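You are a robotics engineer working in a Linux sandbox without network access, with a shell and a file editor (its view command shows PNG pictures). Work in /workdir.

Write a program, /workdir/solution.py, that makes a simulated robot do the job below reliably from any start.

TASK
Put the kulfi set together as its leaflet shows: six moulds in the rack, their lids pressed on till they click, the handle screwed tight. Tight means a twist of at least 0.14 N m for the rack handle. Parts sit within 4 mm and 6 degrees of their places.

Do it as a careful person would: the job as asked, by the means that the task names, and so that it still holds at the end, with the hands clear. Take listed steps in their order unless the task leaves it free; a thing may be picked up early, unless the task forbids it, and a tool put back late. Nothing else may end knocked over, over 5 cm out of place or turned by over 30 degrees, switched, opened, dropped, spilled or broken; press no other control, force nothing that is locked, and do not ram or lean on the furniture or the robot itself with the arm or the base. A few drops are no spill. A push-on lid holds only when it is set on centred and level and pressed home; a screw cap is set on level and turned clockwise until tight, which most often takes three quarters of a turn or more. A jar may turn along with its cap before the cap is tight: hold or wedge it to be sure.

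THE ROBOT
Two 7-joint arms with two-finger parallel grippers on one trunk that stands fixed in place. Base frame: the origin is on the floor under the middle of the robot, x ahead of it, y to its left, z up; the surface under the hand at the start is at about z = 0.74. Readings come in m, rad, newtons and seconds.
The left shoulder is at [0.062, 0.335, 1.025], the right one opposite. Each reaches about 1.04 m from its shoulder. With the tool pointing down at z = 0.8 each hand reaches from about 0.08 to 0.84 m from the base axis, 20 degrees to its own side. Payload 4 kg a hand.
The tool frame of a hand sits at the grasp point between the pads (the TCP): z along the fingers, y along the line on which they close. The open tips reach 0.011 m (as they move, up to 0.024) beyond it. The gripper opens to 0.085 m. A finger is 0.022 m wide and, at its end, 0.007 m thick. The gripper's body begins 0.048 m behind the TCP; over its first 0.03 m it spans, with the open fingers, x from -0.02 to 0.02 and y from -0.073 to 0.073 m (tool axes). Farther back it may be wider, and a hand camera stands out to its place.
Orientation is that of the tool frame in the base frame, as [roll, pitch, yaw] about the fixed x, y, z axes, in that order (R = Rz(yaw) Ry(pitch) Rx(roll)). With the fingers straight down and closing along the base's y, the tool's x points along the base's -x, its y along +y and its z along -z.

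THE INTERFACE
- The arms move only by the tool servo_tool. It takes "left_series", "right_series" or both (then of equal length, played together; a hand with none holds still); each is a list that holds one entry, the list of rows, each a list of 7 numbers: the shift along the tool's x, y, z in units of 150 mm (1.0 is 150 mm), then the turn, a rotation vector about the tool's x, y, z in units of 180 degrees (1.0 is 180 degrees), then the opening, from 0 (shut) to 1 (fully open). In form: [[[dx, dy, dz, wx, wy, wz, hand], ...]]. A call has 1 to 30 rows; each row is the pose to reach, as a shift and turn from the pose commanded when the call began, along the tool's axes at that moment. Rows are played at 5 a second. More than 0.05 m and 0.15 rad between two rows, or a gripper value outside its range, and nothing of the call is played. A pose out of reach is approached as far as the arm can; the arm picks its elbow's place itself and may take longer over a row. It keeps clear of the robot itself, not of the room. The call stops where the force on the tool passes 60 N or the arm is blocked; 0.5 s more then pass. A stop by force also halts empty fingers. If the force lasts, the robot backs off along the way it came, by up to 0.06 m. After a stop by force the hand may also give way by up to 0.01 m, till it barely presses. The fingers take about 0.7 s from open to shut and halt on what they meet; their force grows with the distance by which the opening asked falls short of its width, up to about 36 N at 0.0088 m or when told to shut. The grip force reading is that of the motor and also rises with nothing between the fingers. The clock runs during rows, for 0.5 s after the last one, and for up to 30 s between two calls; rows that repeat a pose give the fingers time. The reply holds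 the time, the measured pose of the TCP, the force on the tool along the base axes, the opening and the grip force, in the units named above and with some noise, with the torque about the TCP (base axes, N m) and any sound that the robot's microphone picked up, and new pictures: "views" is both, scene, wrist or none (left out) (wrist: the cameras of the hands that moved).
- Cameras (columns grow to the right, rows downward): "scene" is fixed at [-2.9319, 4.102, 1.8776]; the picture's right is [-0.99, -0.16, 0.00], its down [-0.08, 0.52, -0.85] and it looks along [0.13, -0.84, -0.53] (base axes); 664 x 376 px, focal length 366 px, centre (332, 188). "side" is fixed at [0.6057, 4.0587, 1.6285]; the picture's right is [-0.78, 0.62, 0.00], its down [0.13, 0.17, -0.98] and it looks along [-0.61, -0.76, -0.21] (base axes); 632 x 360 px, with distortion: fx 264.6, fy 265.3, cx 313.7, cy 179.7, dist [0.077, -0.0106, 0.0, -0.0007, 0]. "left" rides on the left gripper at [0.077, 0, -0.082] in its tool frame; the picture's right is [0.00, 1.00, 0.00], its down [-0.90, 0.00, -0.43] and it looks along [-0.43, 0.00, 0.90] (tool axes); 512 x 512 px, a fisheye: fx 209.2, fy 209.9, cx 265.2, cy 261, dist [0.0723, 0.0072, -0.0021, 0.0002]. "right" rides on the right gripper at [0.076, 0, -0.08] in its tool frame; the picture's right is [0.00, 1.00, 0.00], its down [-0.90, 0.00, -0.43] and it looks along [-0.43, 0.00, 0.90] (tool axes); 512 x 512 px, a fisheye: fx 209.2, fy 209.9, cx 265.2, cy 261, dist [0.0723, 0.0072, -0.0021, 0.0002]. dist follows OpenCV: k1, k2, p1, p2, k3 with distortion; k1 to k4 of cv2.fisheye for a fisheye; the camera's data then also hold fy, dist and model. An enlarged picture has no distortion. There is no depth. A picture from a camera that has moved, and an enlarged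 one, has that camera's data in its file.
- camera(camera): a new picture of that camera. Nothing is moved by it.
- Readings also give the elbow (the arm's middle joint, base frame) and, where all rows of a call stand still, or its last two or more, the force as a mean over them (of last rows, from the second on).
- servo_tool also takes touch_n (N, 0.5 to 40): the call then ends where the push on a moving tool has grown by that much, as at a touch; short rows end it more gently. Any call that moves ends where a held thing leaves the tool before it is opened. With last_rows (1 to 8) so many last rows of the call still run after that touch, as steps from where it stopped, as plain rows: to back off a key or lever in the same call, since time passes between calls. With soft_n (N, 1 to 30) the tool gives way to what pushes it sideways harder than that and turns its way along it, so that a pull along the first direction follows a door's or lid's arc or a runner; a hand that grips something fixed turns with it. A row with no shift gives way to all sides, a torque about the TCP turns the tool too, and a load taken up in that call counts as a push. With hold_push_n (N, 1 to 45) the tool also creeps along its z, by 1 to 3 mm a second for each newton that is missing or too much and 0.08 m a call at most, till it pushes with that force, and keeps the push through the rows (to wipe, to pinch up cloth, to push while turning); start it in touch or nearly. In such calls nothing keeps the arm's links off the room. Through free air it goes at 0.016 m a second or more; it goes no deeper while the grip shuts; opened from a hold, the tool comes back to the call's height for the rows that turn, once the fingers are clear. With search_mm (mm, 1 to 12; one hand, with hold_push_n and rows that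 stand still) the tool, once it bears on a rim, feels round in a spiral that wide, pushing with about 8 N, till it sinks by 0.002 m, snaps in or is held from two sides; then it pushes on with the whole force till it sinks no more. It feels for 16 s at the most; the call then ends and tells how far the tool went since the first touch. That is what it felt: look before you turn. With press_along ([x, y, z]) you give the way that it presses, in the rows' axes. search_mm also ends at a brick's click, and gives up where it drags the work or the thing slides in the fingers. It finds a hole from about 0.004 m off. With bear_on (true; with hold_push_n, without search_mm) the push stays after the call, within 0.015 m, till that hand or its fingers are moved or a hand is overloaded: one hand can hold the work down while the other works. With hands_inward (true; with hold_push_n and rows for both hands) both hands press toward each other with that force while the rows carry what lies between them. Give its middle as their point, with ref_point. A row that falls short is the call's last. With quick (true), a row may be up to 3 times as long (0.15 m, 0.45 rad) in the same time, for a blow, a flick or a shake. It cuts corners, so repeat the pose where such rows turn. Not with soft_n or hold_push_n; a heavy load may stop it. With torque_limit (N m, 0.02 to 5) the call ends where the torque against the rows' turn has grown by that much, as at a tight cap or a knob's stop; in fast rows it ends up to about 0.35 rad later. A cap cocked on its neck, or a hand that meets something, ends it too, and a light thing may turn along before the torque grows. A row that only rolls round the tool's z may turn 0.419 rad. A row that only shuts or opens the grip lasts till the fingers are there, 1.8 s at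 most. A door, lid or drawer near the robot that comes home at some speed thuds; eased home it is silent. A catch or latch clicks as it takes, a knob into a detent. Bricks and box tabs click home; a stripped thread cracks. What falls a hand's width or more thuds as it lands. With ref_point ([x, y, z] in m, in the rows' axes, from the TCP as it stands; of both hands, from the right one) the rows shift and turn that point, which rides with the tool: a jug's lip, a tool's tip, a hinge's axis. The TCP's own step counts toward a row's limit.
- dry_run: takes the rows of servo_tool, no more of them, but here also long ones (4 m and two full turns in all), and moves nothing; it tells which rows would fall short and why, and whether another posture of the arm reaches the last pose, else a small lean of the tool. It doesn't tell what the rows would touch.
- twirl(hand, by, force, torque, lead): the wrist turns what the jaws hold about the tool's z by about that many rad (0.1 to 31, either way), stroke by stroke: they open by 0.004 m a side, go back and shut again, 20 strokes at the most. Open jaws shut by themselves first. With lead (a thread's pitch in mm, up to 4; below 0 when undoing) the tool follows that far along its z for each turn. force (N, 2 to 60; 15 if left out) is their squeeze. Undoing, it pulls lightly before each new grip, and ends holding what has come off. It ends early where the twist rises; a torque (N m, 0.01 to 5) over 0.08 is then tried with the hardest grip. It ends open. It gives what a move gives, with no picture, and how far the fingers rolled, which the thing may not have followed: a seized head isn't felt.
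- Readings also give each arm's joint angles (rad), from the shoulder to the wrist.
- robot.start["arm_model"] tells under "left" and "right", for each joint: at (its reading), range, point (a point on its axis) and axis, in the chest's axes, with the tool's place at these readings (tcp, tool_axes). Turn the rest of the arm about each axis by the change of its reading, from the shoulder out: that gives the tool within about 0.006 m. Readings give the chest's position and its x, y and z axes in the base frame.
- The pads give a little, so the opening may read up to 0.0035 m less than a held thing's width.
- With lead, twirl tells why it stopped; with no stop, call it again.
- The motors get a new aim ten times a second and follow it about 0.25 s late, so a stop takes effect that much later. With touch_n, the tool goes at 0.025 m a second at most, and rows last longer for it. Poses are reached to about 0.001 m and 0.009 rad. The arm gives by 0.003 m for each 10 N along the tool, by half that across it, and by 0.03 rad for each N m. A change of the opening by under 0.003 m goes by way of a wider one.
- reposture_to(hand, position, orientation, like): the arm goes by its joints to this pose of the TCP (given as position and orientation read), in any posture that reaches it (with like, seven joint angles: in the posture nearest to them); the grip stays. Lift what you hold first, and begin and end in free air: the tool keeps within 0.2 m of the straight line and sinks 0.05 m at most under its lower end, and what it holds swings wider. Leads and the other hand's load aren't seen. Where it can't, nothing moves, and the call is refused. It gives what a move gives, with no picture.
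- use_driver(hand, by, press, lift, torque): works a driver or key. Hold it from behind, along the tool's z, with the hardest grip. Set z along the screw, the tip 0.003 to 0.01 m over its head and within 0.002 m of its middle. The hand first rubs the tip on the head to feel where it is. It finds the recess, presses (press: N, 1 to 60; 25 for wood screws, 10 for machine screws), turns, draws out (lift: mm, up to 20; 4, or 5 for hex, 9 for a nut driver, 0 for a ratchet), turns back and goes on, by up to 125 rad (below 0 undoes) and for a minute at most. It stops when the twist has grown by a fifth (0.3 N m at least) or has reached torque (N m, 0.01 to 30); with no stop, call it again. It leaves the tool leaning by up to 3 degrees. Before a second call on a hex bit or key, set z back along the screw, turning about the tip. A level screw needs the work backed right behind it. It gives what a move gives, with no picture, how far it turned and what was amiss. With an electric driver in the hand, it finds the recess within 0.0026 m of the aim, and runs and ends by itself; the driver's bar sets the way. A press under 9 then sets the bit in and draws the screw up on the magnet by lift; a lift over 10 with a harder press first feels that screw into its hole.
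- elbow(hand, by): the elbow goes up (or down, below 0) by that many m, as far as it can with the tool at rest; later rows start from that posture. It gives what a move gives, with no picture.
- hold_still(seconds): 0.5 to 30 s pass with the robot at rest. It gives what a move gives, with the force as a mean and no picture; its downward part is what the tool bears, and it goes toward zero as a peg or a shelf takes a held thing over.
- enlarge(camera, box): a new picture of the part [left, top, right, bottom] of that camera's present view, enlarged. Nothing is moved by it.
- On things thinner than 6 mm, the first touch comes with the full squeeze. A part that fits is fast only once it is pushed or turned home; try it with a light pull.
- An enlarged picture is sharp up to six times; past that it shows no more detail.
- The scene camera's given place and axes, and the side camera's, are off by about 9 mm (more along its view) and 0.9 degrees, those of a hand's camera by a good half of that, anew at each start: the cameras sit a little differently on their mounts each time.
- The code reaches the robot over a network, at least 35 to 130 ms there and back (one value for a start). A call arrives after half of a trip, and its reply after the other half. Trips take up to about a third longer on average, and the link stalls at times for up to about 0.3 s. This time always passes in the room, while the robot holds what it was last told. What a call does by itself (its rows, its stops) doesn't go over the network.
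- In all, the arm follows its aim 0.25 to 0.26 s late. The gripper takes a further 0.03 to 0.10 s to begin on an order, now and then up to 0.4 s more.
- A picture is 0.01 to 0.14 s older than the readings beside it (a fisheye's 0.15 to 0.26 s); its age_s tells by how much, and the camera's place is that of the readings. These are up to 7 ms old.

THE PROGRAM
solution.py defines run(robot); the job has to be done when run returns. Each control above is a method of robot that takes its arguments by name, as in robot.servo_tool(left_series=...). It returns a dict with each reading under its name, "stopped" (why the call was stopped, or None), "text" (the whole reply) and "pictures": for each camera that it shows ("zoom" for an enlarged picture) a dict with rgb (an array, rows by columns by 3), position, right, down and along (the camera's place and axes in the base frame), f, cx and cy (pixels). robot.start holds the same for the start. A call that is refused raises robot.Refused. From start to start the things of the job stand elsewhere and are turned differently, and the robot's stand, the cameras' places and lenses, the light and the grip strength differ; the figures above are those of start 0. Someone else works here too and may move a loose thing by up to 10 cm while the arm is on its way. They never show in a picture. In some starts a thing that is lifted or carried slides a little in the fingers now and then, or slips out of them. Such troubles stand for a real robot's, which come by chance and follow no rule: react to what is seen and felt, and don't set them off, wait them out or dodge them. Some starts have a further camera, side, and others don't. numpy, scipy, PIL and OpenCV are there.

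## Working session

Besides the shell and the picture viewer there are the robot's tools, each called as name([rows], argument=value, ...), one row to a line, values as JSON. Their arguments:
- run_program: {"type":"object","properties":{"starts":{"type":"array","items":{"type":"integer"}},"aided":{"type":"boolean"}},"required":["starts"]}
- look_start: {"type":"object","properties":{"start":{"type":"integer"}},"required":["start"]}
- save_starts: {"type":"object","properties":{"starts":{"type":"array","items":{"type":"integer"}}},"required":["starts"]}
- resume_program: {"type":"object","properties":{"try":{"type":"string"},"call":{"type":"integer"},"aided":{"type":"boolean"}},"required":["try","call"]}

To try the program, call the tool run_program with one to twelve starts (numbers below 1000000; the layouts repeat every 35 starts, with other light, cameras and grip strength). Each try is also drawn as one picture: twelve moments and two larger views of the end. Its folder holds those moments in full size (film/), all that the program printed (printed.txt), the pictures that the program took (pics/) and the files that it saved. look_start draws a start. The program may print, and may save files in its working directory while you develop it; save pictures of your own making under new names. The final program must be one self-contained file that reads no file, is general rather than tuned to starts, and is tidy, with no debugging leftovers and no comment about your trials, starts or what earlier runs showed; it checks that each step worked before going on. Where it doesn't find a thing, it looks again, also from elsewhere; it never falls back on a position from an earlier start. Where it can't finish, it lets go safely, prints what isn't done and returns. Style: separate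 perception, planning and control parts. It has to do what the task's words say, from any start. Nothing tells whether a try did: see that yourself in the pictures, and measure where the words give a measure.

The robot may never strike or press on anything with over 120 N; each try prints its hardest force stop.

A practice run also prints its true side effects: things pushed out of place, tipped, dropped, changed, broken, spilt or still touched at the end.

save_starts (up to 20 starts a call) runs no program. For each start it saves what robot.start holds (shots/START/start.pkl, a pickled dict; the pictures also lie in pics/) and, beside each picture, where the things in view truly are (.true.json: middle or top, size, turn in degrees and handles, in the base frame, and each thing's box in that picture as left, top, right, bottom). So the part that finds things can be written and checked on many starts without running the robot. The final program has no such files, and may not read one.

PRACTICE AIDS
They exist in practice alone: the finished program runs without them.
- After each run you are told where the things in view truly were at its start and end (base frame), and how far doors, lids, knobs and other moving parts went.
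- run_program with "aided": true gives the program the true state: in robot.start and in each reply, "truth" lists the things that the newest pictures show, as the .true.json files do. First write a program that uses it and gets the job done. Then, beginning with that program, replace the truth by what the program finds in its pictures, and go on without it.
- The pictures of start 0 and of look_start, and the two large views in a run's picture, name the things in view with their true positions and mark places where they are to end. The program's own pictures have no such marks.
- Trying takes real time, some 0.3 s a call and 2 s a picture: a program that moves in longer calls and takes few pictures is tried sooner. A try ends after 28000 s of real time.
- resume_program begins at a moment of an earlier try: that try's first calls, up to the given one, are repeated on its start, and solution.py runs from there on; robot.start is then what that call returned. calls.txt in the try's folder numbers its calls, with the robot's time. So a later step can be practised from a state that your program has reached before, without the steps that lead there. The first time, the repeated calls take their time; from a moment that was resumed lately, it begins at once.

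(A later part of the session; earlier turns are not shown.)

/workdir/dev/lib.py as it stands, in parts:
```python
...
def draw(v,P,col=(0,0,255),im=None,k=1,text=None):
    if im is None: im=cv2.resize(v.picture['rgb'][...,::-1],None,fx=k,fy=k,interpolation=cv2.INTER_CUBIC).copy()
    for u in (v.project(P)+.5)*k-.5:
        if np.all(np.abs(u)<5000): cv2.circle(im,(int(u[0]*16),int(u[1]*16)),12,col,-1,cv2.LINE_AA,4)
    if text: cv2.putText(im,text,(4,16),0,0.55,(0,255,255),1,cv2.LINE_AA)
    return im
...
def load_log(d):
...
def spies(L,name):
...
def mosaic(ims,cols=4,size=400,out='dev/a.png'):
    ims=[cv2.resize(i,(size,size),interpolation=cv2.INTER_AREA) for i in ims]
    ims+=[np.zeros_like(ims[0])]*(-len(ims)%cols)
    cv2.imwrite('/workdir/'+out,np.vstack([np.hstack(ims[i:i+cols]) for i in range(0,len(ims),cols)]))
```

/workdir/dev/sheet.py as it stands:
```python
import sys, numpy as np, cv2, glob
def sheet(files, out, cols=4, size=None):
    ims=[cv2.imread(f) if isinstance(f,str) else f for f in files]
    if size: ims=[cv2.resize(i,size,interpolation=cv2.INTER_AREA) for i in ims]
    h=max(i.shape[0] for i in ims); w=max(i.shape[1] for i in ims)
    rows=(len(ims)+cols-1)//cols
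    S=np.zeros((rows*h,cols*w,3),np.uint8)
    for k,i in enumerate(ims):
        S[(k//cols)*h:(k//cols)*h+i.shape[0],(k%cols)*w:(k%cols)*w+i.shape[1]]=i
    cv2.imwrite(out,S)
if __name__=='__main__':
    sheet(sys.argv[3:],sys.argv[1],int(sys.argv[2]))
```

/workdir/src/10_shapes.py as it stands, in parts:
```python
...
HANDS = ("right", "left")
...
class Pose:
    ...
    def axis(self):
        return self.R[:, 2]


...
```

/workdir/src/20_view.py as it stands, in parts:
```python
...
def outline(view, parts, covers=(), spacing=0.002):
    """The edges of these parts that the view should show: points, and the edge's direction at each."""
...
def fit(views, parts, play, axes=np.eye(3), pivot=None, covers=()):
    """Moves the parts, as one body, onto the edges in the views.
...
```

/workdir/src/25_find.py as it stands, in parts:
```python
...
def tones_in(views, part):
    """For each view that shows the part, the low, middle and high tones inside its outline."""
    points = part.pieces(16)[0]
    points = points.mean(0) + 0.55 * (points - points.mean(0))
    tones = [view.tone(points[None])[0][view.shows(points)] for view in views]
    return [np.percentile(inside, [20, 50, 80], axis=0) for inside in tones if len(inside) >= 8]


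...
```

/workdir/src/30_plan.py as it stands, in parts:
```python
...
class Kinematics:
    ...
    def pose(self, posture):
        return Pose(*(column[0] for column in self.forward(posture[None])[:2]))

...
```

run_program(starts=[1,4,7,19])

```text
start 1: the program ran to its end; ended at 1045 s after 551 calls; force stops 0; side effects: none; picture: runs/016_start1/film.png
truly, at the start (base frame, m): kulfi rack middle [0.574, -0.186, 0.773], turned -80.0 degrees; kulfi mould middle [0.519, -0.016, 0.752], turned 162.0 degrees; kulfi mould middle [0.51, -0.384, 0.752], turned -42.0 degrees; kulfi mould middle [0.726, -0.134, 0.752], turned 134.0 degrees; kulfi mould middle [0.604, -0.368, 0.752], turned -24.0 degrees; kulfi mould middle [0.607, -0.021, 0.752], turned 118.0 degrees; kulfi mould middle [0.732, -0.382, 0.752], turned -9.0 degrees; green mould lid middle [0.394, 0.056, 0.747], turned -120.0 degrees; yellow mould lid middle [0.643, -0.477, 0.747], turned 154.0 degrees; pink mould lid middle [0.533, 0.099, 0.747], turned -96.0 degrees; green mould lid middle [0.36, -0.459, 0.747], turned -118.0 degrees; yellow mould lid middle [0.696, 0.091, 0.747], turned 13.0 degrees; pink mould lid middle [0.751, -0.256, 0.747], turned -89.0 degrees; rack handle middle [0.657, 0.184, 0.783], turned 71.0 degrees; kulfi leaflet middle [0.917, -0.21, 0.873], turned -89.0 degrees; pan support middle [0.595, 0.33, 0.766], turned -90.0 degrees
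truly, at the end (base frame, m): kulfi rack middle [0.575, -0.185, 0.773], turned -82.0 degrees; kulfi mould middle [0.621, -0.15, 0.787], turned -80.0 degrees; kulfi mould middle [0.529, -0.221, 0.787], turned 54.0 degrees; kulfi mould middle [0.584, -0.242, 0.787], turned 10.0 degrees; kulfi mould middle [0.568, -0.127, 0.787], turned -52.0 degrees; kulfi mould middle [0.629, -0.207, 0.787], turned -85.0 degrees; kulfi mould middle [0.522, -0.162, 0.787], turned -39.0 degrees; green mould lid middle [0.584, -0.242, 0.829], turned -157.0 degrees; yellow mould lid middle [0.522, -0.162, 0.829], turned 162.0 degrees; pink mould lid middle [0.621, -0.15, 0.829], turned 167.0 degrees; green mould lid middle [0.568, -0.127, 0.829], turned -80.0 degrees; yellow mould lid middle [0.629, -0.207, 0.829], turned 7.0 degrees; pink mould lid middle [0.529, -0.221, 0.829], turned -95.0 degrees; rack handle middle [0.575, -0.185, 0.837], turned 20.0 degrees; pan support middle [0.595, 0.33, 0.766], turned -90.0 degrees
-0.3918] [-0.1  1.6 -1.1  0.8  0.   1.1  1.8]
   stroke (0, array([-0.2588,  0.9659,  0.    ]), np.float64(3.0000000000000004)) [ 0.3  0.6 -0.   1.2  0.   1.3 -0. ]
   rack 0.75 [ 0.9 -0.6  0. ] 0.3
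   grip [-0.  -0.4  0.4] [ 0.9 -2.9  0.7] [-0.07 -0.05 -0.03] 0.0315
   turn 3.0 2.99 left 37.21 0 twist 0.008 [-0.6 -2.   2.2]
   grip [ 0.7 -0.2  0.1] [ 0.5  0.2 -0.4] [ 0.01  0.   -0.02] 0.0318
   turn 3.0 3.0 left 34.21 0 twist 0.029 [-1.3 -3.6 -0.3]
   grip [ 0.1 -0.  -0.3] [ 0.7 -1.7  0. ] [-0.07 -0.01  0.  ] 0.0317
   turn 3.0 3.0 left 31.21 0 twist -0.016 [ 0.3 -0.3  0.4]
   grip [-0.  -0.1 -0.3] [ 0.4 -1.1 -0.9] [-0.03  0.02 -0.03] 0.0316
   turn 3.0 3.01 left 28.21 0 twist 0.016 [-2.4 -2.9 -0.3]
   grip [ 0.9 -0.   0.8] [0.3 0.1 2.1] [-0.04 -0.05 -0.02] 0.0316
   turn 3.0 3.0 left 25.21 0 twist 0.006 [-1.  -2.9  2.6]
   grip [ 0.5 -0.2  0.2] [ 0.1  0.  -0.1] [ 0.02  0.   -0.03] 0.0318
   turn 3.0 3.01 left 22.21 0 twist 0.022 [-2.1 -3.6  0.3]
   grip [0.3 0.  0.5] [ 0.5 -2.   0.3] [-0.01  0.    0.03] 0.0317
   turn 3.0 3.01 left 19.21 0 twist 0.021 [-3.4 -2.3  1.4]
   grip [ 0.3 -0.2  0.7] [0.2 0.7 2.1] [ 0.05  0.   -0.01] 0.0317
   turn 3.0 3.0 left 16.21 0 twist 0.015 [-1.4 -1.3  4.1]
   grip [0.4 0.1 0.7] [ 0.2 -0.4  0. ] [-0.01  0.03  0.02] 0.0318
   turn 3.0 3.0 left 13.21 0 twist 0.032 [-2.  -2.8  1.2]
   grip [ 0.  -0.1 -0.2] [-1.4  0.8  0.1] [ 0.07 -0.01  0.02] 0.0319
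   turn 3.0 3.01 left 10.21 0 twist -0.008 [-1.8  1.5  0.4]
   grip [ 0.1 -0.2  0.9] [ 0.1 -0.6  1. ] [-0.01 -0.03  0.  ] 0.0318
   turn 3.0 3.0 left 7.21 0 twist 0.037 [-2.7 -3.1  3.4]
   grip [-0.5 -0.6 -1.2] [-1.7  1.9 -0.8] [-0.01  0.11  0.01] 0.0316
   turn 3.0 3.0 left 4.21 0 twist 0.001 [-1.5 -3.3  0.4]
   grip [ 0.3 -0.1  0.4] [ 0.3 -0.7  1.4] [-0.06 -0.03  0.01] 0.0315
   turn 0.71 0.71 left 3.5 0 twist -0.003 [ 0.2 -0.1 -0.4]
   turn 1.3 1.3 left 2.91 3 twist -0.029 [ 0.3 -0.5  0. ]
   turn 1.34 1.34 left 2.87 2 twist 0.074 [-3.4  0.   0. ]
   turn 1.38 1.38 left 2.83 1 twist 0.106 [-2.1  2.8  0.1]
   turn 1.42 1.42 left 2.79 0 twist 0.029 [-2.9  1.2  0.5]
   turn 1.53 1.52 left 2.69 3 twist -0.163 [ 0.4 -0.9  0.3]
   turn 1.57 1.56 left 2.65 2 twist 0.18 [-0.3 -0.2 -0.5]
   turn 1.61 1.6 left 2.61 1 twist 0.19 [-0.4 -0.8  0. ]
   turn 1.65 1.65 left 2.57 0 twist 0.212 [-2.7 -0.2  0.8]
   turn 1.69 1.69 left 2.53 0 twist 0.172 [-2.9 -0.1 -0.1]
   turn 1.73 1.72 left 2.49 0 twist 0.336 [-4.3  0.  -0.6]
Done; the handle was tightened with 0.34 N m.
real 1466 s, cpu 123 s

start 4: the program ran to its end; ended at 1005 s after 544 calls; force stops 0; side effects: none; picture: runs/016_start4/film.png
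truly, at the start (base frame, m): kulfi rack middle [0.625, -0.129, 0.773], turned -173.0 degrees; kulfi mould middle [0.446, 0.039, 0.752], turned -162.0 degrees; kulfi mould middle [0.446, -0.26, 0.752], turned -66.0 degrees; kulfi mould middle [0.595, 0.058, 0.752], turned 169.0 degrees; kulfi mould middle [0.564, -0.298, 0.752], turned -37.0 degrees; kulfi mould middle [0.768, 0.005, 0.752], turned 145.0 degrees; kulfi mould middle [0.69, -0.307, 0.752], turned -5.0 degrees; green mould lid middle [0.474, -0.135, 0.747], turned 70.0 degrees; yellow mould lid middle [0.824, -0.397, 0.747], turned -88.0 degrees; pink mould lid middle [0.648, 0.177, 0.747], turned 12.0 degrees; green mould lid middle [0.759, -0.205, 0.747], turned -89.0 degrees; yellow mould lid middle [0.663, 0.03, 0.747], turned -89.0 degrees; pink mould lid middle [0.408, -0.382, 0.747], turned -38.0 degrees; rack handle middle [0.809, -0.139, 0.783], turned 26.0 degrees; crown cover middle [0.715, 0.255, 0.747], turned -90.0 degrees; pan support middle [0.595, 0.38, 0.766], turned -90.0 degrees
truly, at the end (base frame, m): kulfi rack middle [0.623, -0.128, 0.773], turned -175.0 degrees; kulfi mould middle [0.649, -0.077, 0.787], turned -85.0 degrees; kulfi mould middle [0.599, -0.179, 0.787], turned 4.0 degrees; kulfi mould middle [0.681, -0.123, 0.787], turned -68.0 degrees; kulfi mould middle [0.592, -0.079, 0.787], turned -54.0 degrees; kulfi mould middle [0.565, -0.134, 0.787], turned 20.0 degrees; kulfi mould middle [0.656, -0.175, 0.787], turned 49.0 degrees; green mould lid middle [0.649, -0.077, 0.829], turned 28.0 degrees; yellow mould lid middle [0.592, -0.079, 0.829], turned -68.0 degrees; pink mould lid middle [0.565, -0.134, 0.829], turned -74.0 degrees; green mould lid middle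 [0.599, -0.179, 0.829], turned -99.0 degrees; yellow mould lid middle [0.656, -0.175, 0.829], turned -113.0 degrees; pink mould lid middle [0.681, -0.123, 0.829], turned 58.0 degrees; rack handle middle [0.623, -0.128, 0.837], turned 31.0 degrees; pan support middle [0.595, 0.38, 0.766], turned -90.0 degrees
  1.5 -0.1]
   rack 0.77 [ 0.5 -0.4  0. ] 0.4
   grip [-2.1 -0.4  0.2] [-0.2 -0.6  1.2] [0.01 0.01 0.02] 0.0316
   turn 3.0 3.0 left 37.21 0 twist -0.038 [1.6 0.  2.1]
   grip [-0.5 -0.2  0.3] [-1.9 -0.4 -0.1] [-0.01  0.02  0.02] 0.0314
   turn 3.0 2.99 left 34.21 0 twist -0.013 [0.5 3.2 0.3]
   grip [ 0.3 -0.5  0.5] [-0.6 -1.2 -0.3] [-0.03  0.   -0.03] 0.0315
   turn 3.0 3.0 left 31.21 0 twist 0.005 [ 0.4 -2.9 -0.3]
   grip [-0.   0.1 -1.1] [ 0.9 -2.2 -0.5] [-0.06  0.   -0.04] 0.0318
   turn 3.0 3.0 left 28.21 0 twist 0.052 [-2.7 -2.9  1.8]
   grip [-0.3  0.1  0.7] [-0.3  1.4  0.2] [ 0.07  0.04 -0.02] 0.0317
   turn 3.0 3.0 left 25.21 0 twist 0.006 [-0.6 -2.1  0.1]
   grip [ 0.7 -0.1  0.4] [ 0.5 -2.5  0.5] [-0.08 -0.02 -0.02] 0.0323
   turn 3.0 3.0 left 22.21 0 twist -0.029 [ 0.6 -0.9 -0.6]
   grip [-0.2 -0.  -0.3] [0.4 0.2 0.5] [ 0.    0.02 -0.03] 0.0316
   turn 3.0 3.0 left 19.21 0 twist 0.027 [-1.8 -1.8  0.1]
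   grip [-0.5 -0.3 -1. ] [ 0.3 -1.6 -0.8] [ 0.    0.   -0.03] 0.0317
   turn 3.0 3.0 left 16.21 0 twist 0.004 [-1.2 -3.2 -0.1]
   grip [0.9 0.1 0.8] [ 0.6 -1.7  2.1] [-0.06 -0.03  0.02] 0.0317
   turn 3.0 3.0 left 13.21 0 twist 0.019 [-4.4 -1.7  4.4]
   grip [-0.7 -0.5 -0.6] [-0.1  2.   0.2] [0.1  0.01 0.  ] 0.0314
   turn 3.0 3.0 left 10.21 0 twist 0.013 [-2.6 -1.6  1.1]
   grip [ 0.1 -0.   0.6] [ 0.9 -0.5  0. ] [-0.05 -0.02 -0.01] 0.0318
   turn 3.0 3.0 left 7.21 0 twist 0.007 [1.5 1.5 3.9]
   grip [ 0.1 -0.2  0.6] [ 0.1 -2.2  1.5] [-0.13 -0.02 -0.02] 0.032
   turn 3.0 3.0 left 4.21 0 twist -0.007 [ 0.8 -2.   2.5]
   grip [-0.3 -0.4  0.1] [-0.4  1.1  0.2] [0.03 0.02 0.  ] 0.0322
   turn 0.71 0.72 left 3.5 0 twist -0.01 [ 1.4  0.7 -0.7]
   turn 1.52 1.52 left 2.7 3 twist -0.067 [ 0.7  0.  -0.3]
   turn 1.56 1.55 left 2.66 2 twist 0.042 [2.6 1.  0.5]
   turn 1.6 1.6 left 2.62 1 twist 0.046 [ 1.1 -0.1  0.6]
   turn 1.64 1.63 left 2.58 0 twist 0.135 [-2.3 -0.5  0. ]
   turn 1.68 1.68 left 2.54 0 twist 0.136 [ 1.1 -0.6 -0.4]
   turn 1.72 1.72 left 2.5 0 twist 0.136 [-1.6  1.8  0.3]
   turn 1.76 1.75 left 2.46 0 twist 0.18 [-2.2  2.2 -0.5]
   turn 1.8 1.79 left 2.42 0 twist 0.194 [-2.2  1.9  0.2]
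   turn 1.84 1.84 left 2.38 0 twist 0.191 [-2.   0.9  0.3]
   turn 1.88 1.87 left 2.34 0 twist 0.201 [-3.1  1.5  0.3]
   turn 1.92 1.92 left 2.3 0 twist 0.084 [-0.7 -2.   0.3]
   turn 1.96 1.95 left 2.26 0 twist 0.179 [-2.6 -1.5 -1.2]
   turn 2.0 1.99 left 2.22 0 twist 0.364 [-4.8 -1.9 -0.6]
Done; the handle was tightened with 0.36 N m.
real 1411 s, cpu 96 s

start 7: the program ran to its end; ended at 1291 s after 582 calls; force stops 0; side effects: none; picture: runs/016_start7/film.png
truly, at the start (base frame, m): kulfi rack middle [0.65, -0.143, 0.773], turned -89.0 degrees; kulfi mould middle [0.518, 0.047, 0.752], turned -174.0 degrees; kulfi mould middle [0.516, -0.238, 0.752], turned -26.0 degrees; kulfi mould middle [0.611, 0.087, 0.752], turned 142.0 degrees; kulfi mould middle [0.582, -0.316, 0.752], turned -18.0 degrees; kulfi mould middle [0.779, 0.041, 0.752], turned 132.0 degrees; kulfi mould middle [0.787, -0.212, 0.752], turned -37.0 degrees; green mould lid middle [0.527, 0.139, 0.747], turned 113.0 degrees; yellow mould lid middle [0.771, -0.319, 0.747], turned -23.0 degrees; pink mould lid middle [0.755, 0.169, 0.747], turned -164.0 degrees; green mould lid middle [0.354, -0.14, 0.747], turned -133.0 degrees; yellow mould lid middle [0.479, -0.104, 0.747], turned -68.0 degrees; pink mould lid middle [0.767, -0.402, 0.747], turned 126.0 degrees; rack handle middle [0.436, -0.18, 0.783], turned -59.0 degrees; crown cover middle [0.715, 0.255, 0.747], turned -90.0 degrees; pan support middle [0.595, 0.38, 0.766], turned -90.0 degrees
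truly, at the end (base frame, m): kulfi rack middle [0.65, -0.143, 0.773], turned -89.0 degrees; kulfi mould middle [0.653, -0.201, 0.787], turned 0.0 degrees; kulfi mould middle [0.702, -0.171, 0.787], turned 61.0 degrees; kulfi mould middle [0.701, -0.113, 0.787], turned -74.0 degrees; kulfi mould middle [0.602, -0.173, 0.787], turned -30.0 degrees; kulfi mould middle [0.599, -0.114, 0.787], turned 25.0 degrees; kulfi mould middle [0.65, -0.085, 0.787], turned -44.0 degrees; green mould lid middle [0.653, -0.201, 0.829], turned 70.0 degrees; yellow mould lid middle [0.599, -0.114, 0.829], turned 5.0 degrees; pink mould lid middle [0.602, -0.173, 0.829], turned -162.0 degrees; green mould lid middle [0.65, -0.085, 0.829], turned 123.0 degrees; yellow mould lid middle [0.702, -0.171, 0.829], turned -52.0 degrees; pink mould lid middle [0.701, -0.113, 0.829], turned 113.0 degrees; rack handle middle [0.39, -0.264, 0.755], turned -140.0 degrees; pan support middle [0.595, 0.38, 0.766], turned -90.0 degrees
, 0.755])] 52
left picks handle at [ 0.391 -0.263  0.755] slant 68 tilt -0.0 cost 3.43
   part 0.0 [-1.3 -0.4  0. ]
Looking again, since the handle is no longer where it was.
   rack quality 0.3 0.78
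   rack 0.88 [-0.  0.  0.] 0.2
   hole 0 {'mould': np.float64(0.24), 'lid': np.float64(0.93)} 'lid'
   hole 1 {'mould': np.float64(0.3), 'lid': np.float64(0.89)} 'lid'
   hole 2 {'mould': np.float64(0.2), 'lid': np.float64(0.79)} 'lid'
   hole 3 {'mould': np.float64(0.28), 'lid': np.float64(0.82)} 'lid'
   hole 4 {'mould': np.float64(0.3), 'lid': np.float64(0.87)} 'lid'
   hole 5 {'mould': np.float64(0.31), 'lid': np.float64(0.85)} 'lid'
   handle 0.12 False
   survey -0.49199999999999977 [ 0.6503 -0.1433  0.74  ] [('handle', [0.391, -0.263, 0.755])] 22
left picks handle at [ 0.391 -0.263  0.755] slant 45 tilt -0.0 cost 3.27
   part 0.0 [-1.3 -0.6  0. ]
Looking again, since the handle is no longer where it was.
   rack quality 0.21 0.77
   rack 0.85 [-0.2 -0.5  0. ] 0.2
   hole 0 {'mould': np.float64(0.35), 'lid': np.float64(0.9)} 'lid'
   hole 1 {'mould': np.float64(0.4), 'lid': np.float64(0.91)} 'lid'
   hole 2 {'mould': np.float64(0.26), 'lid': np.float64(0.83)} 'lid'
   hole 3 {'mould': np.float64(0.33), 'lid': np.float64(0.84)} 'lid'
   hole 4 {'mould': np.float64(0.38), 'lid': np.float64(0.83)} 'lid'
   hole 5 {'mould': np.float64(0.31), 'lid': np.float64(0.91)} 'lid'
   handle 0.13 False
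   survey -0.49199999999999977 [ 0.6503 -0.1433  0.74  ] [('handle', [0.391, -0.263, 0.755])] 26
right picks handle at [ 0.391 -0.263  0.755] slant 80 tilt -0.0 cost 3.56
   part 0.0 [-1.2 -0.5  0. ]
Looking again, since the handle is no longer where it was.
   rack quality 0.34 0.77
   rack 0.86 [-0.5 -0.3  0. ] 0.2
   hole 0 {'mould': np.float64(0.35), 'lid': np.float64(0.91)} 'lid'
   hole 1 {'mould': np.float64(0.37), 'lid': np.float64(0.87)} 'lid'
   hole 2 {'mould': np.float64(0.24), 'lid': np.float64(0.81)} 'lid'
   hole 3 {'mould': np.float64(0.33), 'lid': np.float64(0.83)} 'lid'
   hole 4 {'mould': np.float64(0.35), 'lid': np.float64(0.83)} 'lid'
   hole 5 {'mould': np.float64(0.3), 'lid': np.float64(0.91)} 'lid'
   handle 0.07 False
   survey -0.48999999999999977 [ 0.6501 -0.1432  0.74  ] [('handle', [0.39, -0.263, 0.755])] 28
right picks handle at [ 0.39  -0.263  0.755] slant 45 tilt 0.0 cost 2.36
   part 0.0 [-0.3 -0.9  0. ]
Looking again, since the handle is no longer where it was.
Not done: put the handle on; screw the handle tight.
real 1497 s, cpu 308 s

start 19: the program ran to its end; ended at 1353 s after 715 calls; force stops 0; side effects: none; picture: runs/016_start19/film.png
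truly, at the start (base frame, m): kulfi rack middle [0.751, -0.116, 0.773], turned -85.0 degrees; kulfi mould middle [0.581, 0.069, 0.752], turned 177.0 degrees; kulfi mould middle [0.618, -0.241, 0.752], turned -26.0 degrees; kulfi mould middle [0.678, 0.04, 0.752], turned 153.0 degrees; kulfi mould middle [0.69, -0.287, 0.752], turned -20.0 degrees; kulfi mould middle [0.752, 0.102, 0.752], turned 159.0 degrees; kulfi mould middle [0.762, -0.303, 0.752], turned -18.0 degrees; green mould lid middle [0.66, 0.14, 0.747], turned -173.0 degrees; yellow mould lid middle [0.667, -0.398, 0.747], turned -142.0 degrees; pink mould lid middle [0.819, 0.142, 0.747], turned 155.0 degrees; green mould lid middle [0.531, -0.194, 0.747], turned 108.0 degrees; yellow mould lid middle [0.565, 0.17, 0.747], turned -60.0 degrees; pink mould lid middle [0.578, -0.431, 0.747], turned 103.0 degrees; rack handle middle [0.528, -0.012, 0.783], turned -9.0 degrees; pan support middle [0.695, 0.38, 0.766], turned -90.0 degrees; crown cover middle [0.815, 0.255, 0.747], turned -90.0 degrees
truly, at the end (base frame, m): kulfi rack middle [0.752, -0.117, 0.773], turned -86.0 degrees; kulfi mould middle [0.748, -0.059, 0.787], turned -27.0 degrees; kulfi mould middle [0.756, -0.174, 0.787], turned 2.0 degrees; kulfi mould middle [0.706, -0.15, 0.787], turned 33.0 degrees; kulfi mould middle [0.701, -0.091, 0.787], turned -51.0 degrees; green mould lid middle [0.756, -0.174, 0.829], turned 177.0 degrees; yellow mould lid middle [0.805, -0.142, 0.829], turned -16.0 degrees; pink mould lid middle [0.801, -0.083, 0.829], turned 70.0 degrees; green mould lid middle [0.748, -0.059, 0.829], turned 173.0 degrees; yellow mould lid middle [0.701, -0.091, 0.829], turned -103.0 degrees; pink mould lid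 middle [0.706, -0.15, 0.829], turned 153.0 degrees; rack handle middle [0.752, -0.117, 0.837], turned -81.0 degrees
-0. ] [ 0.7  0.1 -0.5] [ 0.05 -0.03 -0.01] 0.0315
   turn 2.0 2.0 left 12.21 0 twist -0.043 [ 3.3 -0.7  0.5]
   grip [ 0.4  0.3 -0.2] [-0.1 -0.2 -0.4] [0.02 0.01 0.01] 0.0316
   turn 2.0 1.99 left 10.21 0 twist -0.025 [ 1.8  0.2 -0.3]
   grip [ 0.5  0.6 -0.9] [ 1.8 -0.9 -1. ] [-0.02 -0.11 -0.03] 0.0321
   turn 2.0 1.99 left 8.21 0 twist 0.021 [ 2.6 -1.1  0. ]
   grip [ 0.2  0.5 -0.1] [-0.3  0.2  0.7] [ 0.06 -0.01 -0.02] 0.0318
   turn 2.0 2.0 left 6.21 0 twist -0.013 [ 1.5 -0.6 -0.6]
   grip [-0.  -0.4  0.3] [-0.7  0.1  1.1] [-0.02  0.02  0.04] 0.0318
   turn 2.0 2.0 left 4.21 0 twist -0.05 [ 1.8 -0.2  2.7]
   grip [0.  0.2 0.4] [0.2 0.6 2. ] [0.   0.   0.04] 0.0319
   turn 0.71 0.71 left 3.5 0 twist -0.029 [ 0.4 -0.1  1.5]
   turn 1.33 1.33 left 2.88 3 twist -0.026 [1.6 0.5 0. ]
   turn 1.37 1.36 left 2.84 2 twist 0.079 [-2.1 -1.8 -0.1]
   turn 1.41 1.41 left 2.8 1 twist 0.068 [-0.6  2.4 -0.7]
   turn 1.45 1.45 left 2.76 0 twist 0.104 [ 1.5 -2.1 -0.1]
   turn 1.49 1.5 left 2.72 0 twist 0.124 [ 2.7 -1.8  0.8]
   turn 1.53 1.53 left 2.68 0 twist 0.107 [ 2.  -4.1 -0.4]
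   turn 1.57 1.57 left 2.64 0 twist 0.162 [ 1.3 -3.2 -0.5]
   turn 1.61 1.61 left 2.6 0 twist 0.206 [ 0.5 -5.2  0.3]
   turn 1.65 1.65 left 2.56 0 twist 0.189 [ 0.1 -5.6 -0.5]
   turn 1.69 1.69 left 2.52 0 twist 0.131 [ 0.7 -4.1  0.5]
   turn 1.73 1.73 left 2.48 0 twist 0.117 [-0.6 -4.8  1.1]
   turn 1.77 1.77 left 2.44 0 twist 0.189 [-1.7 -4.5 -0.4]
   turn 1.81 1.81 left 2.4 0 twist 0.183 [-0.9 -2.9  0. ]
   turn 1.85 1.85 left 2.36 0 twist 0.219 [-1.  -4.9  0.3]
   turn 1.89 1.89 left 2.32 0 twist 0.215 [ 1.9 -2.2 -0.5]
   turn 1.93 1.93 left 2.28 0 twist 0.222 [ 3.1 -1.  -1.2]
   turn 1.97 1.97 left 2.24 0 twist 0.188 [-0.5  0.3 -2.2]
   grip [0.6 0.6 0.6] [ 1.1 -0.4  2.6] [ 0.   -0.01  0.01] 0.0316
   turn 0.04 0.03 left 2.2 0 twist 0.217 [0.9 0.5 1.7]
   turn 0.08 0.08 left 2.16 0 twist 0.212 [ 1.3 -0.3 -0.3]
   turn 0.12 0.12 left 2.12 0 twist 0.18 [ 0.9 -1.  -1.3]
   turn 0.16 0.16 left 2.08 0 twist 0.181 [ 0.4 -0.4  0.2]
   turn 0.2 0.2 left 2.04 0 twist 0.155 [ 2.5 -1.3 -0.8]
   turn 0.24 0.24 left 2.0 0 twist 0.126 [ 3.2 -0.3  0.1]
   turn 0.28 0.28 left 1.96 0 twist 0.101 [ 2.7 -0.7 -0.1]
   turn 0.32 0.32 left 1.92 0 twist 0.132 [2.8 0.1 0.3]
   turn 0.36 0.35 left 1.88 0 twist 0.161 [ 3.4 -0.3  0.2]
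   turn 0.4 0.4 left 1.84 0 twist 0.22 [ 2.8 -1.3 -0.1]
   turn 0.44 0.44 left 1.8 0 twist 0.233 [ 3.5 -1.4 -0.5]
Done; the handle was tightened with 0.23 N m.
real 1879 s, cpu 124 s
```

```bash
cd /workdir; for s in 1 4 7 19; do echo == $s; grep -n "Looking\|put down\|picks handle\|stud\|hold " runs/016_start$s/printed.txt | cut -c1-170 | head -14; done; grep -n "survey" runs/016_start7/printed.txt | cut -c1-420 | head -3; cat > dev/d3.py <<'EOF'
from lib import *
for d in sys.argv[1:]:
    L=load_log(d); print(d)
    k=0
    for n,a,r in L:
        if n in('spy','start'): continue
        k+=1
        if isinstance(r,str): print('  ',k,n,'REFUSED',r); continue
        if r.get('heard') and r['heard']!='snap': print('  ',k,round(r['t']),n,r['heard'])
        if r.get('stopped') and n=='reposture_to': print('  ',k,n,r['stopped'])
EOF
cd dev; python d3.py 016_start1 016_start4 016_start7 016_start19
```

```text
== 1
58:Looking again, since reposture_to was refused: it found no way there; nothing moved.
121:left picks handle at [0.658 0.184 0.783] slant 10 tilt 0.0 cost 0.84
128:   over stud [0.7 1.4 8.4]
129:   stud [0.1 0.2 0. ] [0.6 0.1 0.7]
131:   hold left [-0.7  0.2 -1. ] [-2.2  2.2 11.8] [-0.3131 -0.8651 -0.3918] [-0.1  1.6 -1.1  0.8  0.   1.1  1.8]
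== 4
108:right picks handle at [ 0.809 -0.138  0.783] slant 20 tilt 0.0 cost 0.89
113:   over stud [ 0.3 -0.3  7.6]
114:   stud [0.  1.  0.4] [-1.1 -0.6 -4.7]
116:   hold left [ 1.5 -0.7 -0.9] [-0.9  0.7 11.8] [ 0.109  -0.9119 -0.3956] [-0.4  1.6 -1.3  1.5  0.6  0.4  1.2]
== 7
85:Looking again, since the right fingers shut to 0.000 m, which doesn't fit the yellow lid.
120:right picks handle at [ 0.437 -0.179  0.783] slant 0 tilt 0.0 cost 0.69
129:   over stud [ 0.3 -0.5  7.4]
130:   stud [1.4 0.2 3.1] [-0.1  0.6 -0.8]
131:Looking again, since the handle didn't go onto its stud.
132:Looking again, since the handle slipped out of the right hand.
143:left picks handle at [ 0.391 -0.263  0.755] slant 45 tilt -0.0 cost 2.63
145:Looking again, since the handle is no longer where it was.
156:left picks handle at [ 0.391 -0.263  0.755] slant 45 tilt 0.0 cost 2.25
158:Looking again, since the handle is no longer where it was.
169:left picks handle at [ 0.391 -0.263  0.755] slant 68 tilt -0.0 cost 3.43
171:Looking again, since the handle is no longer where it was.
182:left picks handle at [ 0.391 -0.263  0.755] slant 45 tilt -0.0 cost 3.27
184:Looking again, since the handle is no longer where it was.
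== 19
78:Looking again, since the right fingers shut to 0.000 m, which doesn't fit the yellow lid.
121:right picks handle at [ 0.528 -0.012  0.783] slant 10 tilt 0.0 cost 0.79
128:   over stud [-0.4  0.2  9.4]
129:   stud [ 0.3 -0.6  0.6] [0.2 0.3 1.2]
131:   hold left [ 2.7  0.  -0.9] [-2.   2.5 12.4] [ 0.9162  0.0959 -0.3892] [ 0.9  1.2 -0.1  1.3  1.8  1.1 -2.4]
5:   survey -0.49199999999999977 [ 0.6503 -0.1428  0.74  ] [('handle', [0.437, -0.179, 0.783]), ('mould', [0.518, 0.048, 0.752]), ('green lid', [0.527, 0.139, 0.747]), ('green lid', [0.355, -0.14, 0.747]), ('yellow lid', [0.48, -0.103, 0.747]), ('pink lid', [0.766, -0.401, 0.747]), ('yellow lid', [0.77, -0.318, 0.747]), ('mould', [0.516, -0.238, 0.752]), ('mould', [0.611, 0.087, 0.752]), ('mould', [0.582, -0.316, 0.7
95:   survey -0.49199999999999977 [ 0.6502 -0.1433  0.74  ] [('handle', [0.437, -0.179, 0.783]), ('yellow lid', [0.781, -0.255, 0.747]), ('pink lid', [0.766, -0.401, 0.747]), ('pink lid', [0.756, 0.169, 0.747])] 82
142:   survey -0.49199999999999977 [ 0.6503 -0.1431  0.74  ] [('handle', [0.391, -0.263, 0.755])] 4
016_start1
   190 reposture_to REFUSED it found no way there; nothing moved
016_start4
016_start7
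   402 794 reposture_to thud
016_start19
```

```bash
cd /workdir; sed -n 82,85p runs/016_start7/printed.txt; sed -n 120,132p runs/016_start7/printed.txt; sed -n 75,78p runs/016_start19/printed.txt;  grep -n survey runs/016_start19/printed.txt | cut -c1-300; sed -n 52,58p runs/016_start1/printed.txt; cat > dev/d2.py <<'EOF'
from lib import *
L=load_log(sys.argv[1]); lo,hi=int(sys.argv[2]),int(sys.argv[3])
k=0
for n,a,r in L:
    if n in('spy','start'): continue
    k+=1
    if lo<=k<=hi:
        h=a.get('hand') or a.get('camera') or ('left' if 'left_series' in a else 'right')
        if isinstance(r,str): print(k,n,'REFUSED',np.round(a.get('position'),3),np.round(a.get('like'),2))
        elif n in ('servo_tool','reposture_to'): print(k,round(r['t'],1),n[:5],h,np.round(r[h+'_position'],4),np.round(r[h+'_joint angles'],2),r[h+'_grip_width'],r[h+'_wrist_force'],(r['stopped'] or '')[:60],r.get('heard') or '',a.get('touch_n',''))
        else: print(k,n)
EOF
cd dev; python d2.py 016_start7 385 403; python d2.py 016_start1 187 191
```

```text
   seat lid 4 0.94 [ 0.7  0.3 -0.3]
right picks yellow lid at [ 0.77  -0.318  0.747] slant 10 tilt 0.0 cost 1.75
   part 0.76 [ 0.3 -0.7  0. ]
Looking again, since the right fingers shut to 0.000 m, which doesn't fit the yellow lid.
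right picks handle at [ 0.437 -0.179  0.783] slant 0 tilt 0.0 cost 0.69
   part 0.79 [-1.5 -0.3  0. ]
   load 0.76 [-1.   0.  -0.3] [-1.  -0.5  0. ] taken
   load 0.76 [-1.   0.  -0.3] [-1.  -0.5  0. ] 
   load 0.76 [-1.   0.  -0.3] [-1.  -0.5  0. ] 
   rack 0.81 [ 0.3 -0.   0. ] 0.7
   load 0.77 [0.2 0.1 0.1] [ 0.1  0.  -0. ] taken
   load 0.77 [0.2 0.1 0.1] [ 0.1  0.1 -0. ] 
   load 0.77 [0.2 0.1 0.1] [ 0.1  0.1 -0. ] 
   over stud [ 0.3 -0.5  7.4]
   stud [1.4 0.2 3.1] [-0.1  0.6 -0.8]
Looking again, since the handle didn't go onto its stud.
Looking again, since the handle slipped out of the right hand.
   seat lid 0 0.9 [ 0.5  0.1 -0.3]
right picks yellow lid at [0.565 0.17  0.747] slant 20 tilt 0.0 cost 1.22
   part 0.8 [ 0.5 -0.5  0. ]
Looking again, since the right fingers shut to 0.000 m, which doesn't fit the yellow lid.
6:   survey -0.49199999999999977 [ 0.7516 -0.1152  0.74  ] [('green lid', [0.66, 0.14, 0.747]), ('yellow lid', [0.565, 0.17, 0.747]), ('handle', [0.528, -0.012, 0.783]), ('mould', [0.581, 0.07, 0.752]), ('green lid', [0.532, -0.194, 0.747]), ('yellow lid', [0.667, -0.398, 0.747]), ('mould', [0.69, -
88:   survey -0.49199999999999977 [ 0.7512 -0.1152  0.74  ] [('handle', [0.528, -0.012, 0.783]), ('pink lid', [0.819, 0.142, 0.747]), ('yellow lid', [0.563, 0.076, 0.747]), ('pink lid', [0.578, -0.43, 0.747]), ('yellow lid', [0.667, -0.398, 0.747])] 66
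   load 0.83 [-1.6 -0.2  1.7] [ 0.1 -0.2  0.2] 
   in [0.1 0.4 0. ] [0.1 0.3 1.1]
   seat mould 3 0.84 [ 0.4 -0.1 -0.4]
right picks mould at [ 0.511 -0.383  0.752] slant -72 tilt -10.0 cost 3.87
   part 0.7 [-0.2 -0.1  0. ]
   load 0.86 [-0.7 -0.4  0.9] [ 0.1  0.4 -0.3] taken
Looking again, since reposture_to was refused: it found no way there; nothing moved.
385 camera
386 enlarge
387 766.4 servo right [ 0.4341 -0.1804  0.8621] [ 0.37  0.46 -0.02  1.92  0.01  0.75 -0.13] 0.0513 [-0.4, 0.4, 0.2]   7
388 768.6 servo right [ 0.4365 -0.179   0.8269] [ 0.36  0.54 -0.02  1.95  0.01  0.66 -0.12] 0.0513 [0.1, -0.2, -0.2]   7
389 770.2 servo right [ 0.4366 -0.179   0.8273] [ 0.36  0.54 -0.02  1.95  0.01  0.66 -0.12] 0.032 [0.0, 0.6, 0.5]   
390 771.5 servo right [ 0.4362 -0.1799  0.8624] [ 0.36  0.47 -0.02  1.91  0.01  0.77 -0.12] 0.032 [-0.3, 0.6, -0.7]   
391 772.7 servo right [ 0.4367 -0.1799  0.9054] [ 0.35  0.39 -0.03  1.86  0.    0.88 -0.12] 0.032 [-0.5, 0.3, -0.4]   
392 enlarge
393 774.5 servo right [ 0.4366 -0.1793  0.9476] [ 0.35  0.33 -0.03  1.79  0.    1.01 -0.12] 0.032 [0.0, -0.2, 0.1]   
394 777.9 repos right [ 0.6541 -0.1436  0.988 ] [ 0.29  0.84 -0.01  0.76 -0.    1.56 -0.  ] 0.032 [0.4, 0.6, -0.1]   
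395 hold_still
396 enlarge
397 enlarge
398 784.5 servo right [ 0.6502 -0.1427  0.9113] [ 0.3   0.87 -0.01  0.94  0.    1.35 -0.01] 0.032 [0.0, 0.1, -0.5]   7
399 785.9 servo right [ 0.6521 -0.1435  0.8962] [ 0.29  0.88 -0.01  0.98 -0.    1.3  -0.01] 0.032 [-0.9, 1.1, -0.3]   7
400 787.4 servo right [ 0.6532 -0.1428  0.8919] [ 0.29  0.88 -0.01  0.98 -0.    1.29 -0.  ] 0.032 [-0.1, 0.6, -0.8] stopped in row 4 (right hand): the force on the tool changed  3
401 788.9 servo right [ 0.6521 -0.142   0.9508] [ 0.3   0.84 -0.01  0.87 -0.    1.44 -0.01] 0.032 [1.0, 0.9, 0.0]   
402 794.1 repos right [ 0.4075 -0.2794  0.9507] [ 0.98  0.21  0.73  2.04  0.15  0.88 -1.4 ] 0.0303 [0.1, 0.3, -0.2]  thud 
403 hold_still
187 406.7 servo right [ 0.4917 -0.4135  0.8059] [-0.29  0.57  0.06  2.05 -0.61  0.42  2.17] 0.0345 [0.2, -0.2, -0.4]   
188 408.3 servo right [ 0.4789 -0.4259  0.8901] [-0.22  0.38  0.2   1.99 -0.48  0.67  2.05] 0.0345 [-0.4, 0.1, 0.8]   
189 enlarge
190 reposture_to REFUSED [ 0.52  -0.234  0.944] [ 0.02  0.38  0.35  2.21 -1.48  0.88 -0.78]
191 410.6 repos right [ 0.3758 -0.384   0.9512] [-0.4   0.13  0.03  2.1  -0.34  0.91  1.68] 0.0345 [-0.1, -0.2, -0.1]   
```

```bash
cd /workdir/dev; cat > d4.py <<'EOF'
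from lib import *
L=load_log('016_start7')
ims=[]
for a,r in spies(L,'refit'):
    views,part=a[0],a[1]
    if part.kind=='handle' and abs(part.pose.axis[2])<.5 and len(views)==1:
        v=views[0]; p,s=fit(views,[r[0]],[.001,.001,0,0,0,.02])
        print(round(s,2),tones_in(views,r[0])[0].round(2).tolist())
        ims.append(draw(v,outline(v,[r[0]])[0]))
    elif part.kind=='handle' and r[1]>.5: print('  ok',len(views),round(r[1],2),abs(part.pose.axis[2]).round(1),tones_in(views,r[0])[0][1].round(2))
mosaic(ims[:4],4,350)
EOF
python d4.py; cd ..; grep -h "^   in " runs/016_*/printed.txt | tr '\n' ';'; echo; grep -h "^   press" runs/016_*/printed.txt | tr '\n' ';'
```

```text
  ok 2 0.89 1.0 [-1.19 -0.06  0.18]
  ok 2 0.9 1.0 [-0.97 -0.08  0.2 ]
  ok 2 0.91 1.0 [-0.97 -0.08  0.2 ]
  ok 1 0.79 1.0 [-1.75 -0.04  0.17]
  ok 2 0.65 0.0 [-1.26 -0.05  0.17]
0.69 [[-1.72, -0.01, -0.03], [-1.7, 0.01, -0.02], [-1.67, 0.02, 0.01]]
  ok 2 0.66 0.0 [-1.04 -0.06  0.18]
  ok 2 0.65 0.0 [-1.04 -0.06  0.18]
  ok 2 0.57 0.0 [-1.07 -0.05  0.18]
0.68 [[-1.85, -0.01, -0.04], [-1.83, 0.01, -0.01], [-1.79, 0.02, 0.01]]
  ok 2 0.58 0.0 [-1.22 -0.06  0.16]
  ok 2 0.58 0.0 [-1.22 -0.06  0.16]
0.67 [[-1.76, -0.0, -0.05], [-1.73, 0.01, -0.02], [-1.7, 0.03, 0.06]]
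  ok 2 0.62 0.0 [-1.26 -0.05  0.17]
0.72 [[-1.87, -0.01, -0.05], [-1.84, 0.01, -0.02], [-1.81, 0.03, 0.02]]
  ok 2 0.64 0.0 [-1.3  -0.04  0.17]
  ok 2 0.65 0.0 [-1.3  -0.04  0.17]
0.7 [[-1.65, -0.0, -0.04], [-1.57, 0.02, -0.01], [-1.52, 0.03, 0.08]]
  ok 2 0.63 0.0 [-1.13 -0.04  0.18]
  ok 2 0.63 0.0 [-1.13 -0.04  0.18]
0.64 [[-1.91, 0.01, -0.05], [-1.88, 0.03, -0.02], [-1.85, 0.05, -0.0]]
   in [-0.1 -0.5 -0.3] [ 0.6 -0.8  0.9];   in [-0.2  0.6 -2.4] [ 0.2 -0.5  0.6];   in [0.7 0.9 0.7] [-0.4  0.4  1.4];   in [-0.4  0.5 -0.7] [ 0.3 -0.6  0.4];   in [0.1 0.4 0. ] [0.1 0.3 1.1];   in [-0.8 -0.1 -0.5] [1.2 0.3 1.2];   in [0.3 0.4 0.9] [0.5 0.5 1.2];   in [1.3 0.6 0.3] [ 0.7 -0.1  0.6];   in [ 0.1 -0.2  0.4] [-0.2 -0.1  1. ];   in [-0.3  0.9  0.3] [-0.3 -0.3  0.1];   in [ 0.  -0.2  0.4] [ 0.1 -0.1  0.1];   in [ 0.6 -0.5  0.5] [ 1.3 -0.4  0.4];   in [-1.  -0.6  0.6] [-0.8  0.   0.3];   in [ 0.4 -1.   0.1] [0.  0.9 1.6];   in [1.1 1.7 0.7] [0.3 0.7 1.6];   in [-0.6  1.4 -1.4] [0.8 0.2 1.1];   in [0.5 0.8 0.2] [0.4 0.2 0. ];   in [-0.3 -1.8 -2. ] [0.1 0.1 1.5];   in [-0.8 -1.  -2. ] [0.3 0.1 0.3];   in [ 1.1 -0.4 -0.9] [-0.5  0.3  0.8];   in [ 0.  -0.6  0.2] [1.5 0.7 1.7];   in [ 1.4  0.3 -1.4] [-0.3  0.2 -0.5];   in [ 0.7  1.1 -0.3] [-0.1  0.2  1.3];   in [-0.5  2.3  0.1] [ 0.3 -0.3  0.4];
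   press True [1.1 0.1 0.1] [-0.7 -0.3  7.2];   press True [ 0.4 -0.1  0.1] [-1.9 -0.5  7.5];   press True [ 0.7 -0.4 -0.2] [-0.6 -0.9  4.7];   press True [-0.1 -0.4  0.1] [-2.4 -0.7  7.1];   press True [ 0.6 -0.1  0.3] [-0.5 -0.1  5.1];   press True [ 0.5 -0.2  0.1] [-1.6 -0.3  9.5];   press True [-0.2  0.2  0.7] [-0.3  0.2  5.8];   press True [-0.3  0.4  0.2] [-0.1 -1.3  6.5];   press True [-0.2 -0.9  0.4] [-0.4  0.1  5.7];   press True [ 0.4  0.4 -0.2] [-1.5  0.1  5.3];   press True [ 1.4 -0.5 -0.2] [ 0.1 -0.5  5.1];   press True [ 0.8 -1.   0.4] [-0.7 -0.1  4.6];   press True [-0.6 -0.6  0.3] [-1.2  0.3  8.3];   press True [0.4 0.7 0.3] [-0.6 -0.3  5.8];   press True [ 1.2 -0.6  0.6] [-0.6  0.9  5.7];   press True [0.3 0.  0.4] [-1.6 -1.2  7.3];   press True [ 0.6 -0.2  0.8] [-0.1 -1.2  5.3];   press True [-1.5 -0.4 -0.2] [1.3 1.1 4.4];   press True [1.5 0.2 0.1] [-1.3  0.1  8.8];   press True [ 0.5 -0.1 -0.2] [-1.9 -0.3  5.8];   press True [ 0.1 -0.3  0.2] [-0.7  0.7  4.9];   press True [-1.1  0.8 -0. ] [0.2 0.  6.9];   press True [1.1 1.3 0. ] [-1.7  0.2  5.3];   press True [-0.3  0.9  0.1] [-0.4  1.1  5.9];
```

View /workdir/dev/a.png

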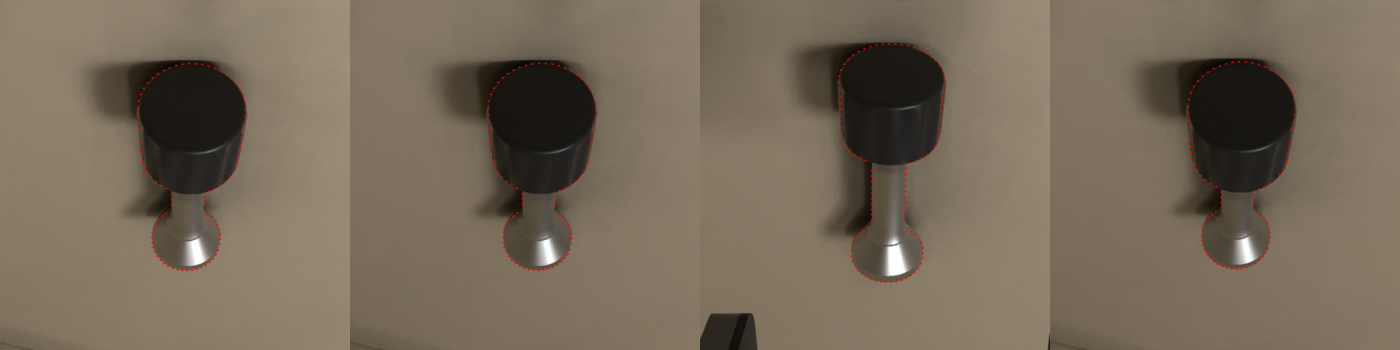

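```bash
cd /workdir/dev; cat > d5.py <<'EOF'
from lib import *
for d in sys.argv[1:]:
    L=load_log(d); print(d,[np.round(np.percentile([r[h+'_grip_force'] for n,a,r in L if isinstance(r,dict) and r.get(h+'_grip_force',0)>8],[10,50,90]),0) for h in HANDS])
EOF
python d5.py 016_start1 016_start4 016_start7 016_start19 014_start10; grep -h "stroke" ../runs/016_start19/printed.txt; cd ..; grep -h "^   load" runs/016_*/printed.txt | grep taken | awk '{print $2}' | sort -n | awk '{a[NR]=$1} END{print a[1],a[5],a[int(NR/4)],a[int(NR/2)],NR}'; grep -h "^   load" runs/016_*/printed.txt | grep taken | python -c "
import sys,re
for l in sys.stdin:
    v=list(map(float,re.findall(r'-?\d+\.?\d*',l)))
    if max(map(abs,v[1:4]))>2.5 or max(map(abs,v[4:]))>2.5 or v[0]<0.6: print(l.strip())
"; grep -h "^   rack [01]\|^   seat\|^   part" runs/016_*/printed.txt | python -c "
import sys,re
for l in sys.stdin:
    s=float(re.search(r' (\d\.\d+) ',l).group(1))
    if s<0.55: print(l.strip())
"
```

```text
016_start1 [array([34., 35., 35.]), array([25., 25., 35.])]
016_start4 [array([32., 33., 33.]), array([23., 23., 33.])]
016_start7 [array([37., 38., 38.]), array([37., 38., 38.])]
016_start19 [array([20., 21., 21.]), array([20., 21., 21.])]
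014_start10 [array([39., 40., 40.]), array([39., 40., 40.])]
   stroke (16, array([-0.9659,  0.2588,  0.    ]), np.float64(1.9999999999999998)) [ 0.1  1.  -0.2  0.4 -0.   1.6  1.1]
0.64 0.76 0.84 0.87 108
load 0.9 [-2.9  0.3 -0.1] [ 0.4 -0.   0. ] taken
load 0.78 [-0.8  0.1  4.2] [0. 0. 0.] taken
load 0.84 [-3.9  0.6  2.5] [-0.3 -0.5 -0.6] taken
load 0.91 [-2.7  0.1 -0.5] [0.1 0.2 0. ] taken
part 0.0 [-1.5 -0.7  0. ]
part 0.0 [-1.1 -0.3  0. ]
part 0.0 [-1.3 -0.4  0. ]
part 0.0 [-1.3 -0.6  0. ]
part 0.0 [-1.2 -0.5  0. ]
part 0.0 [-0.3 -0.9  0. ]
```

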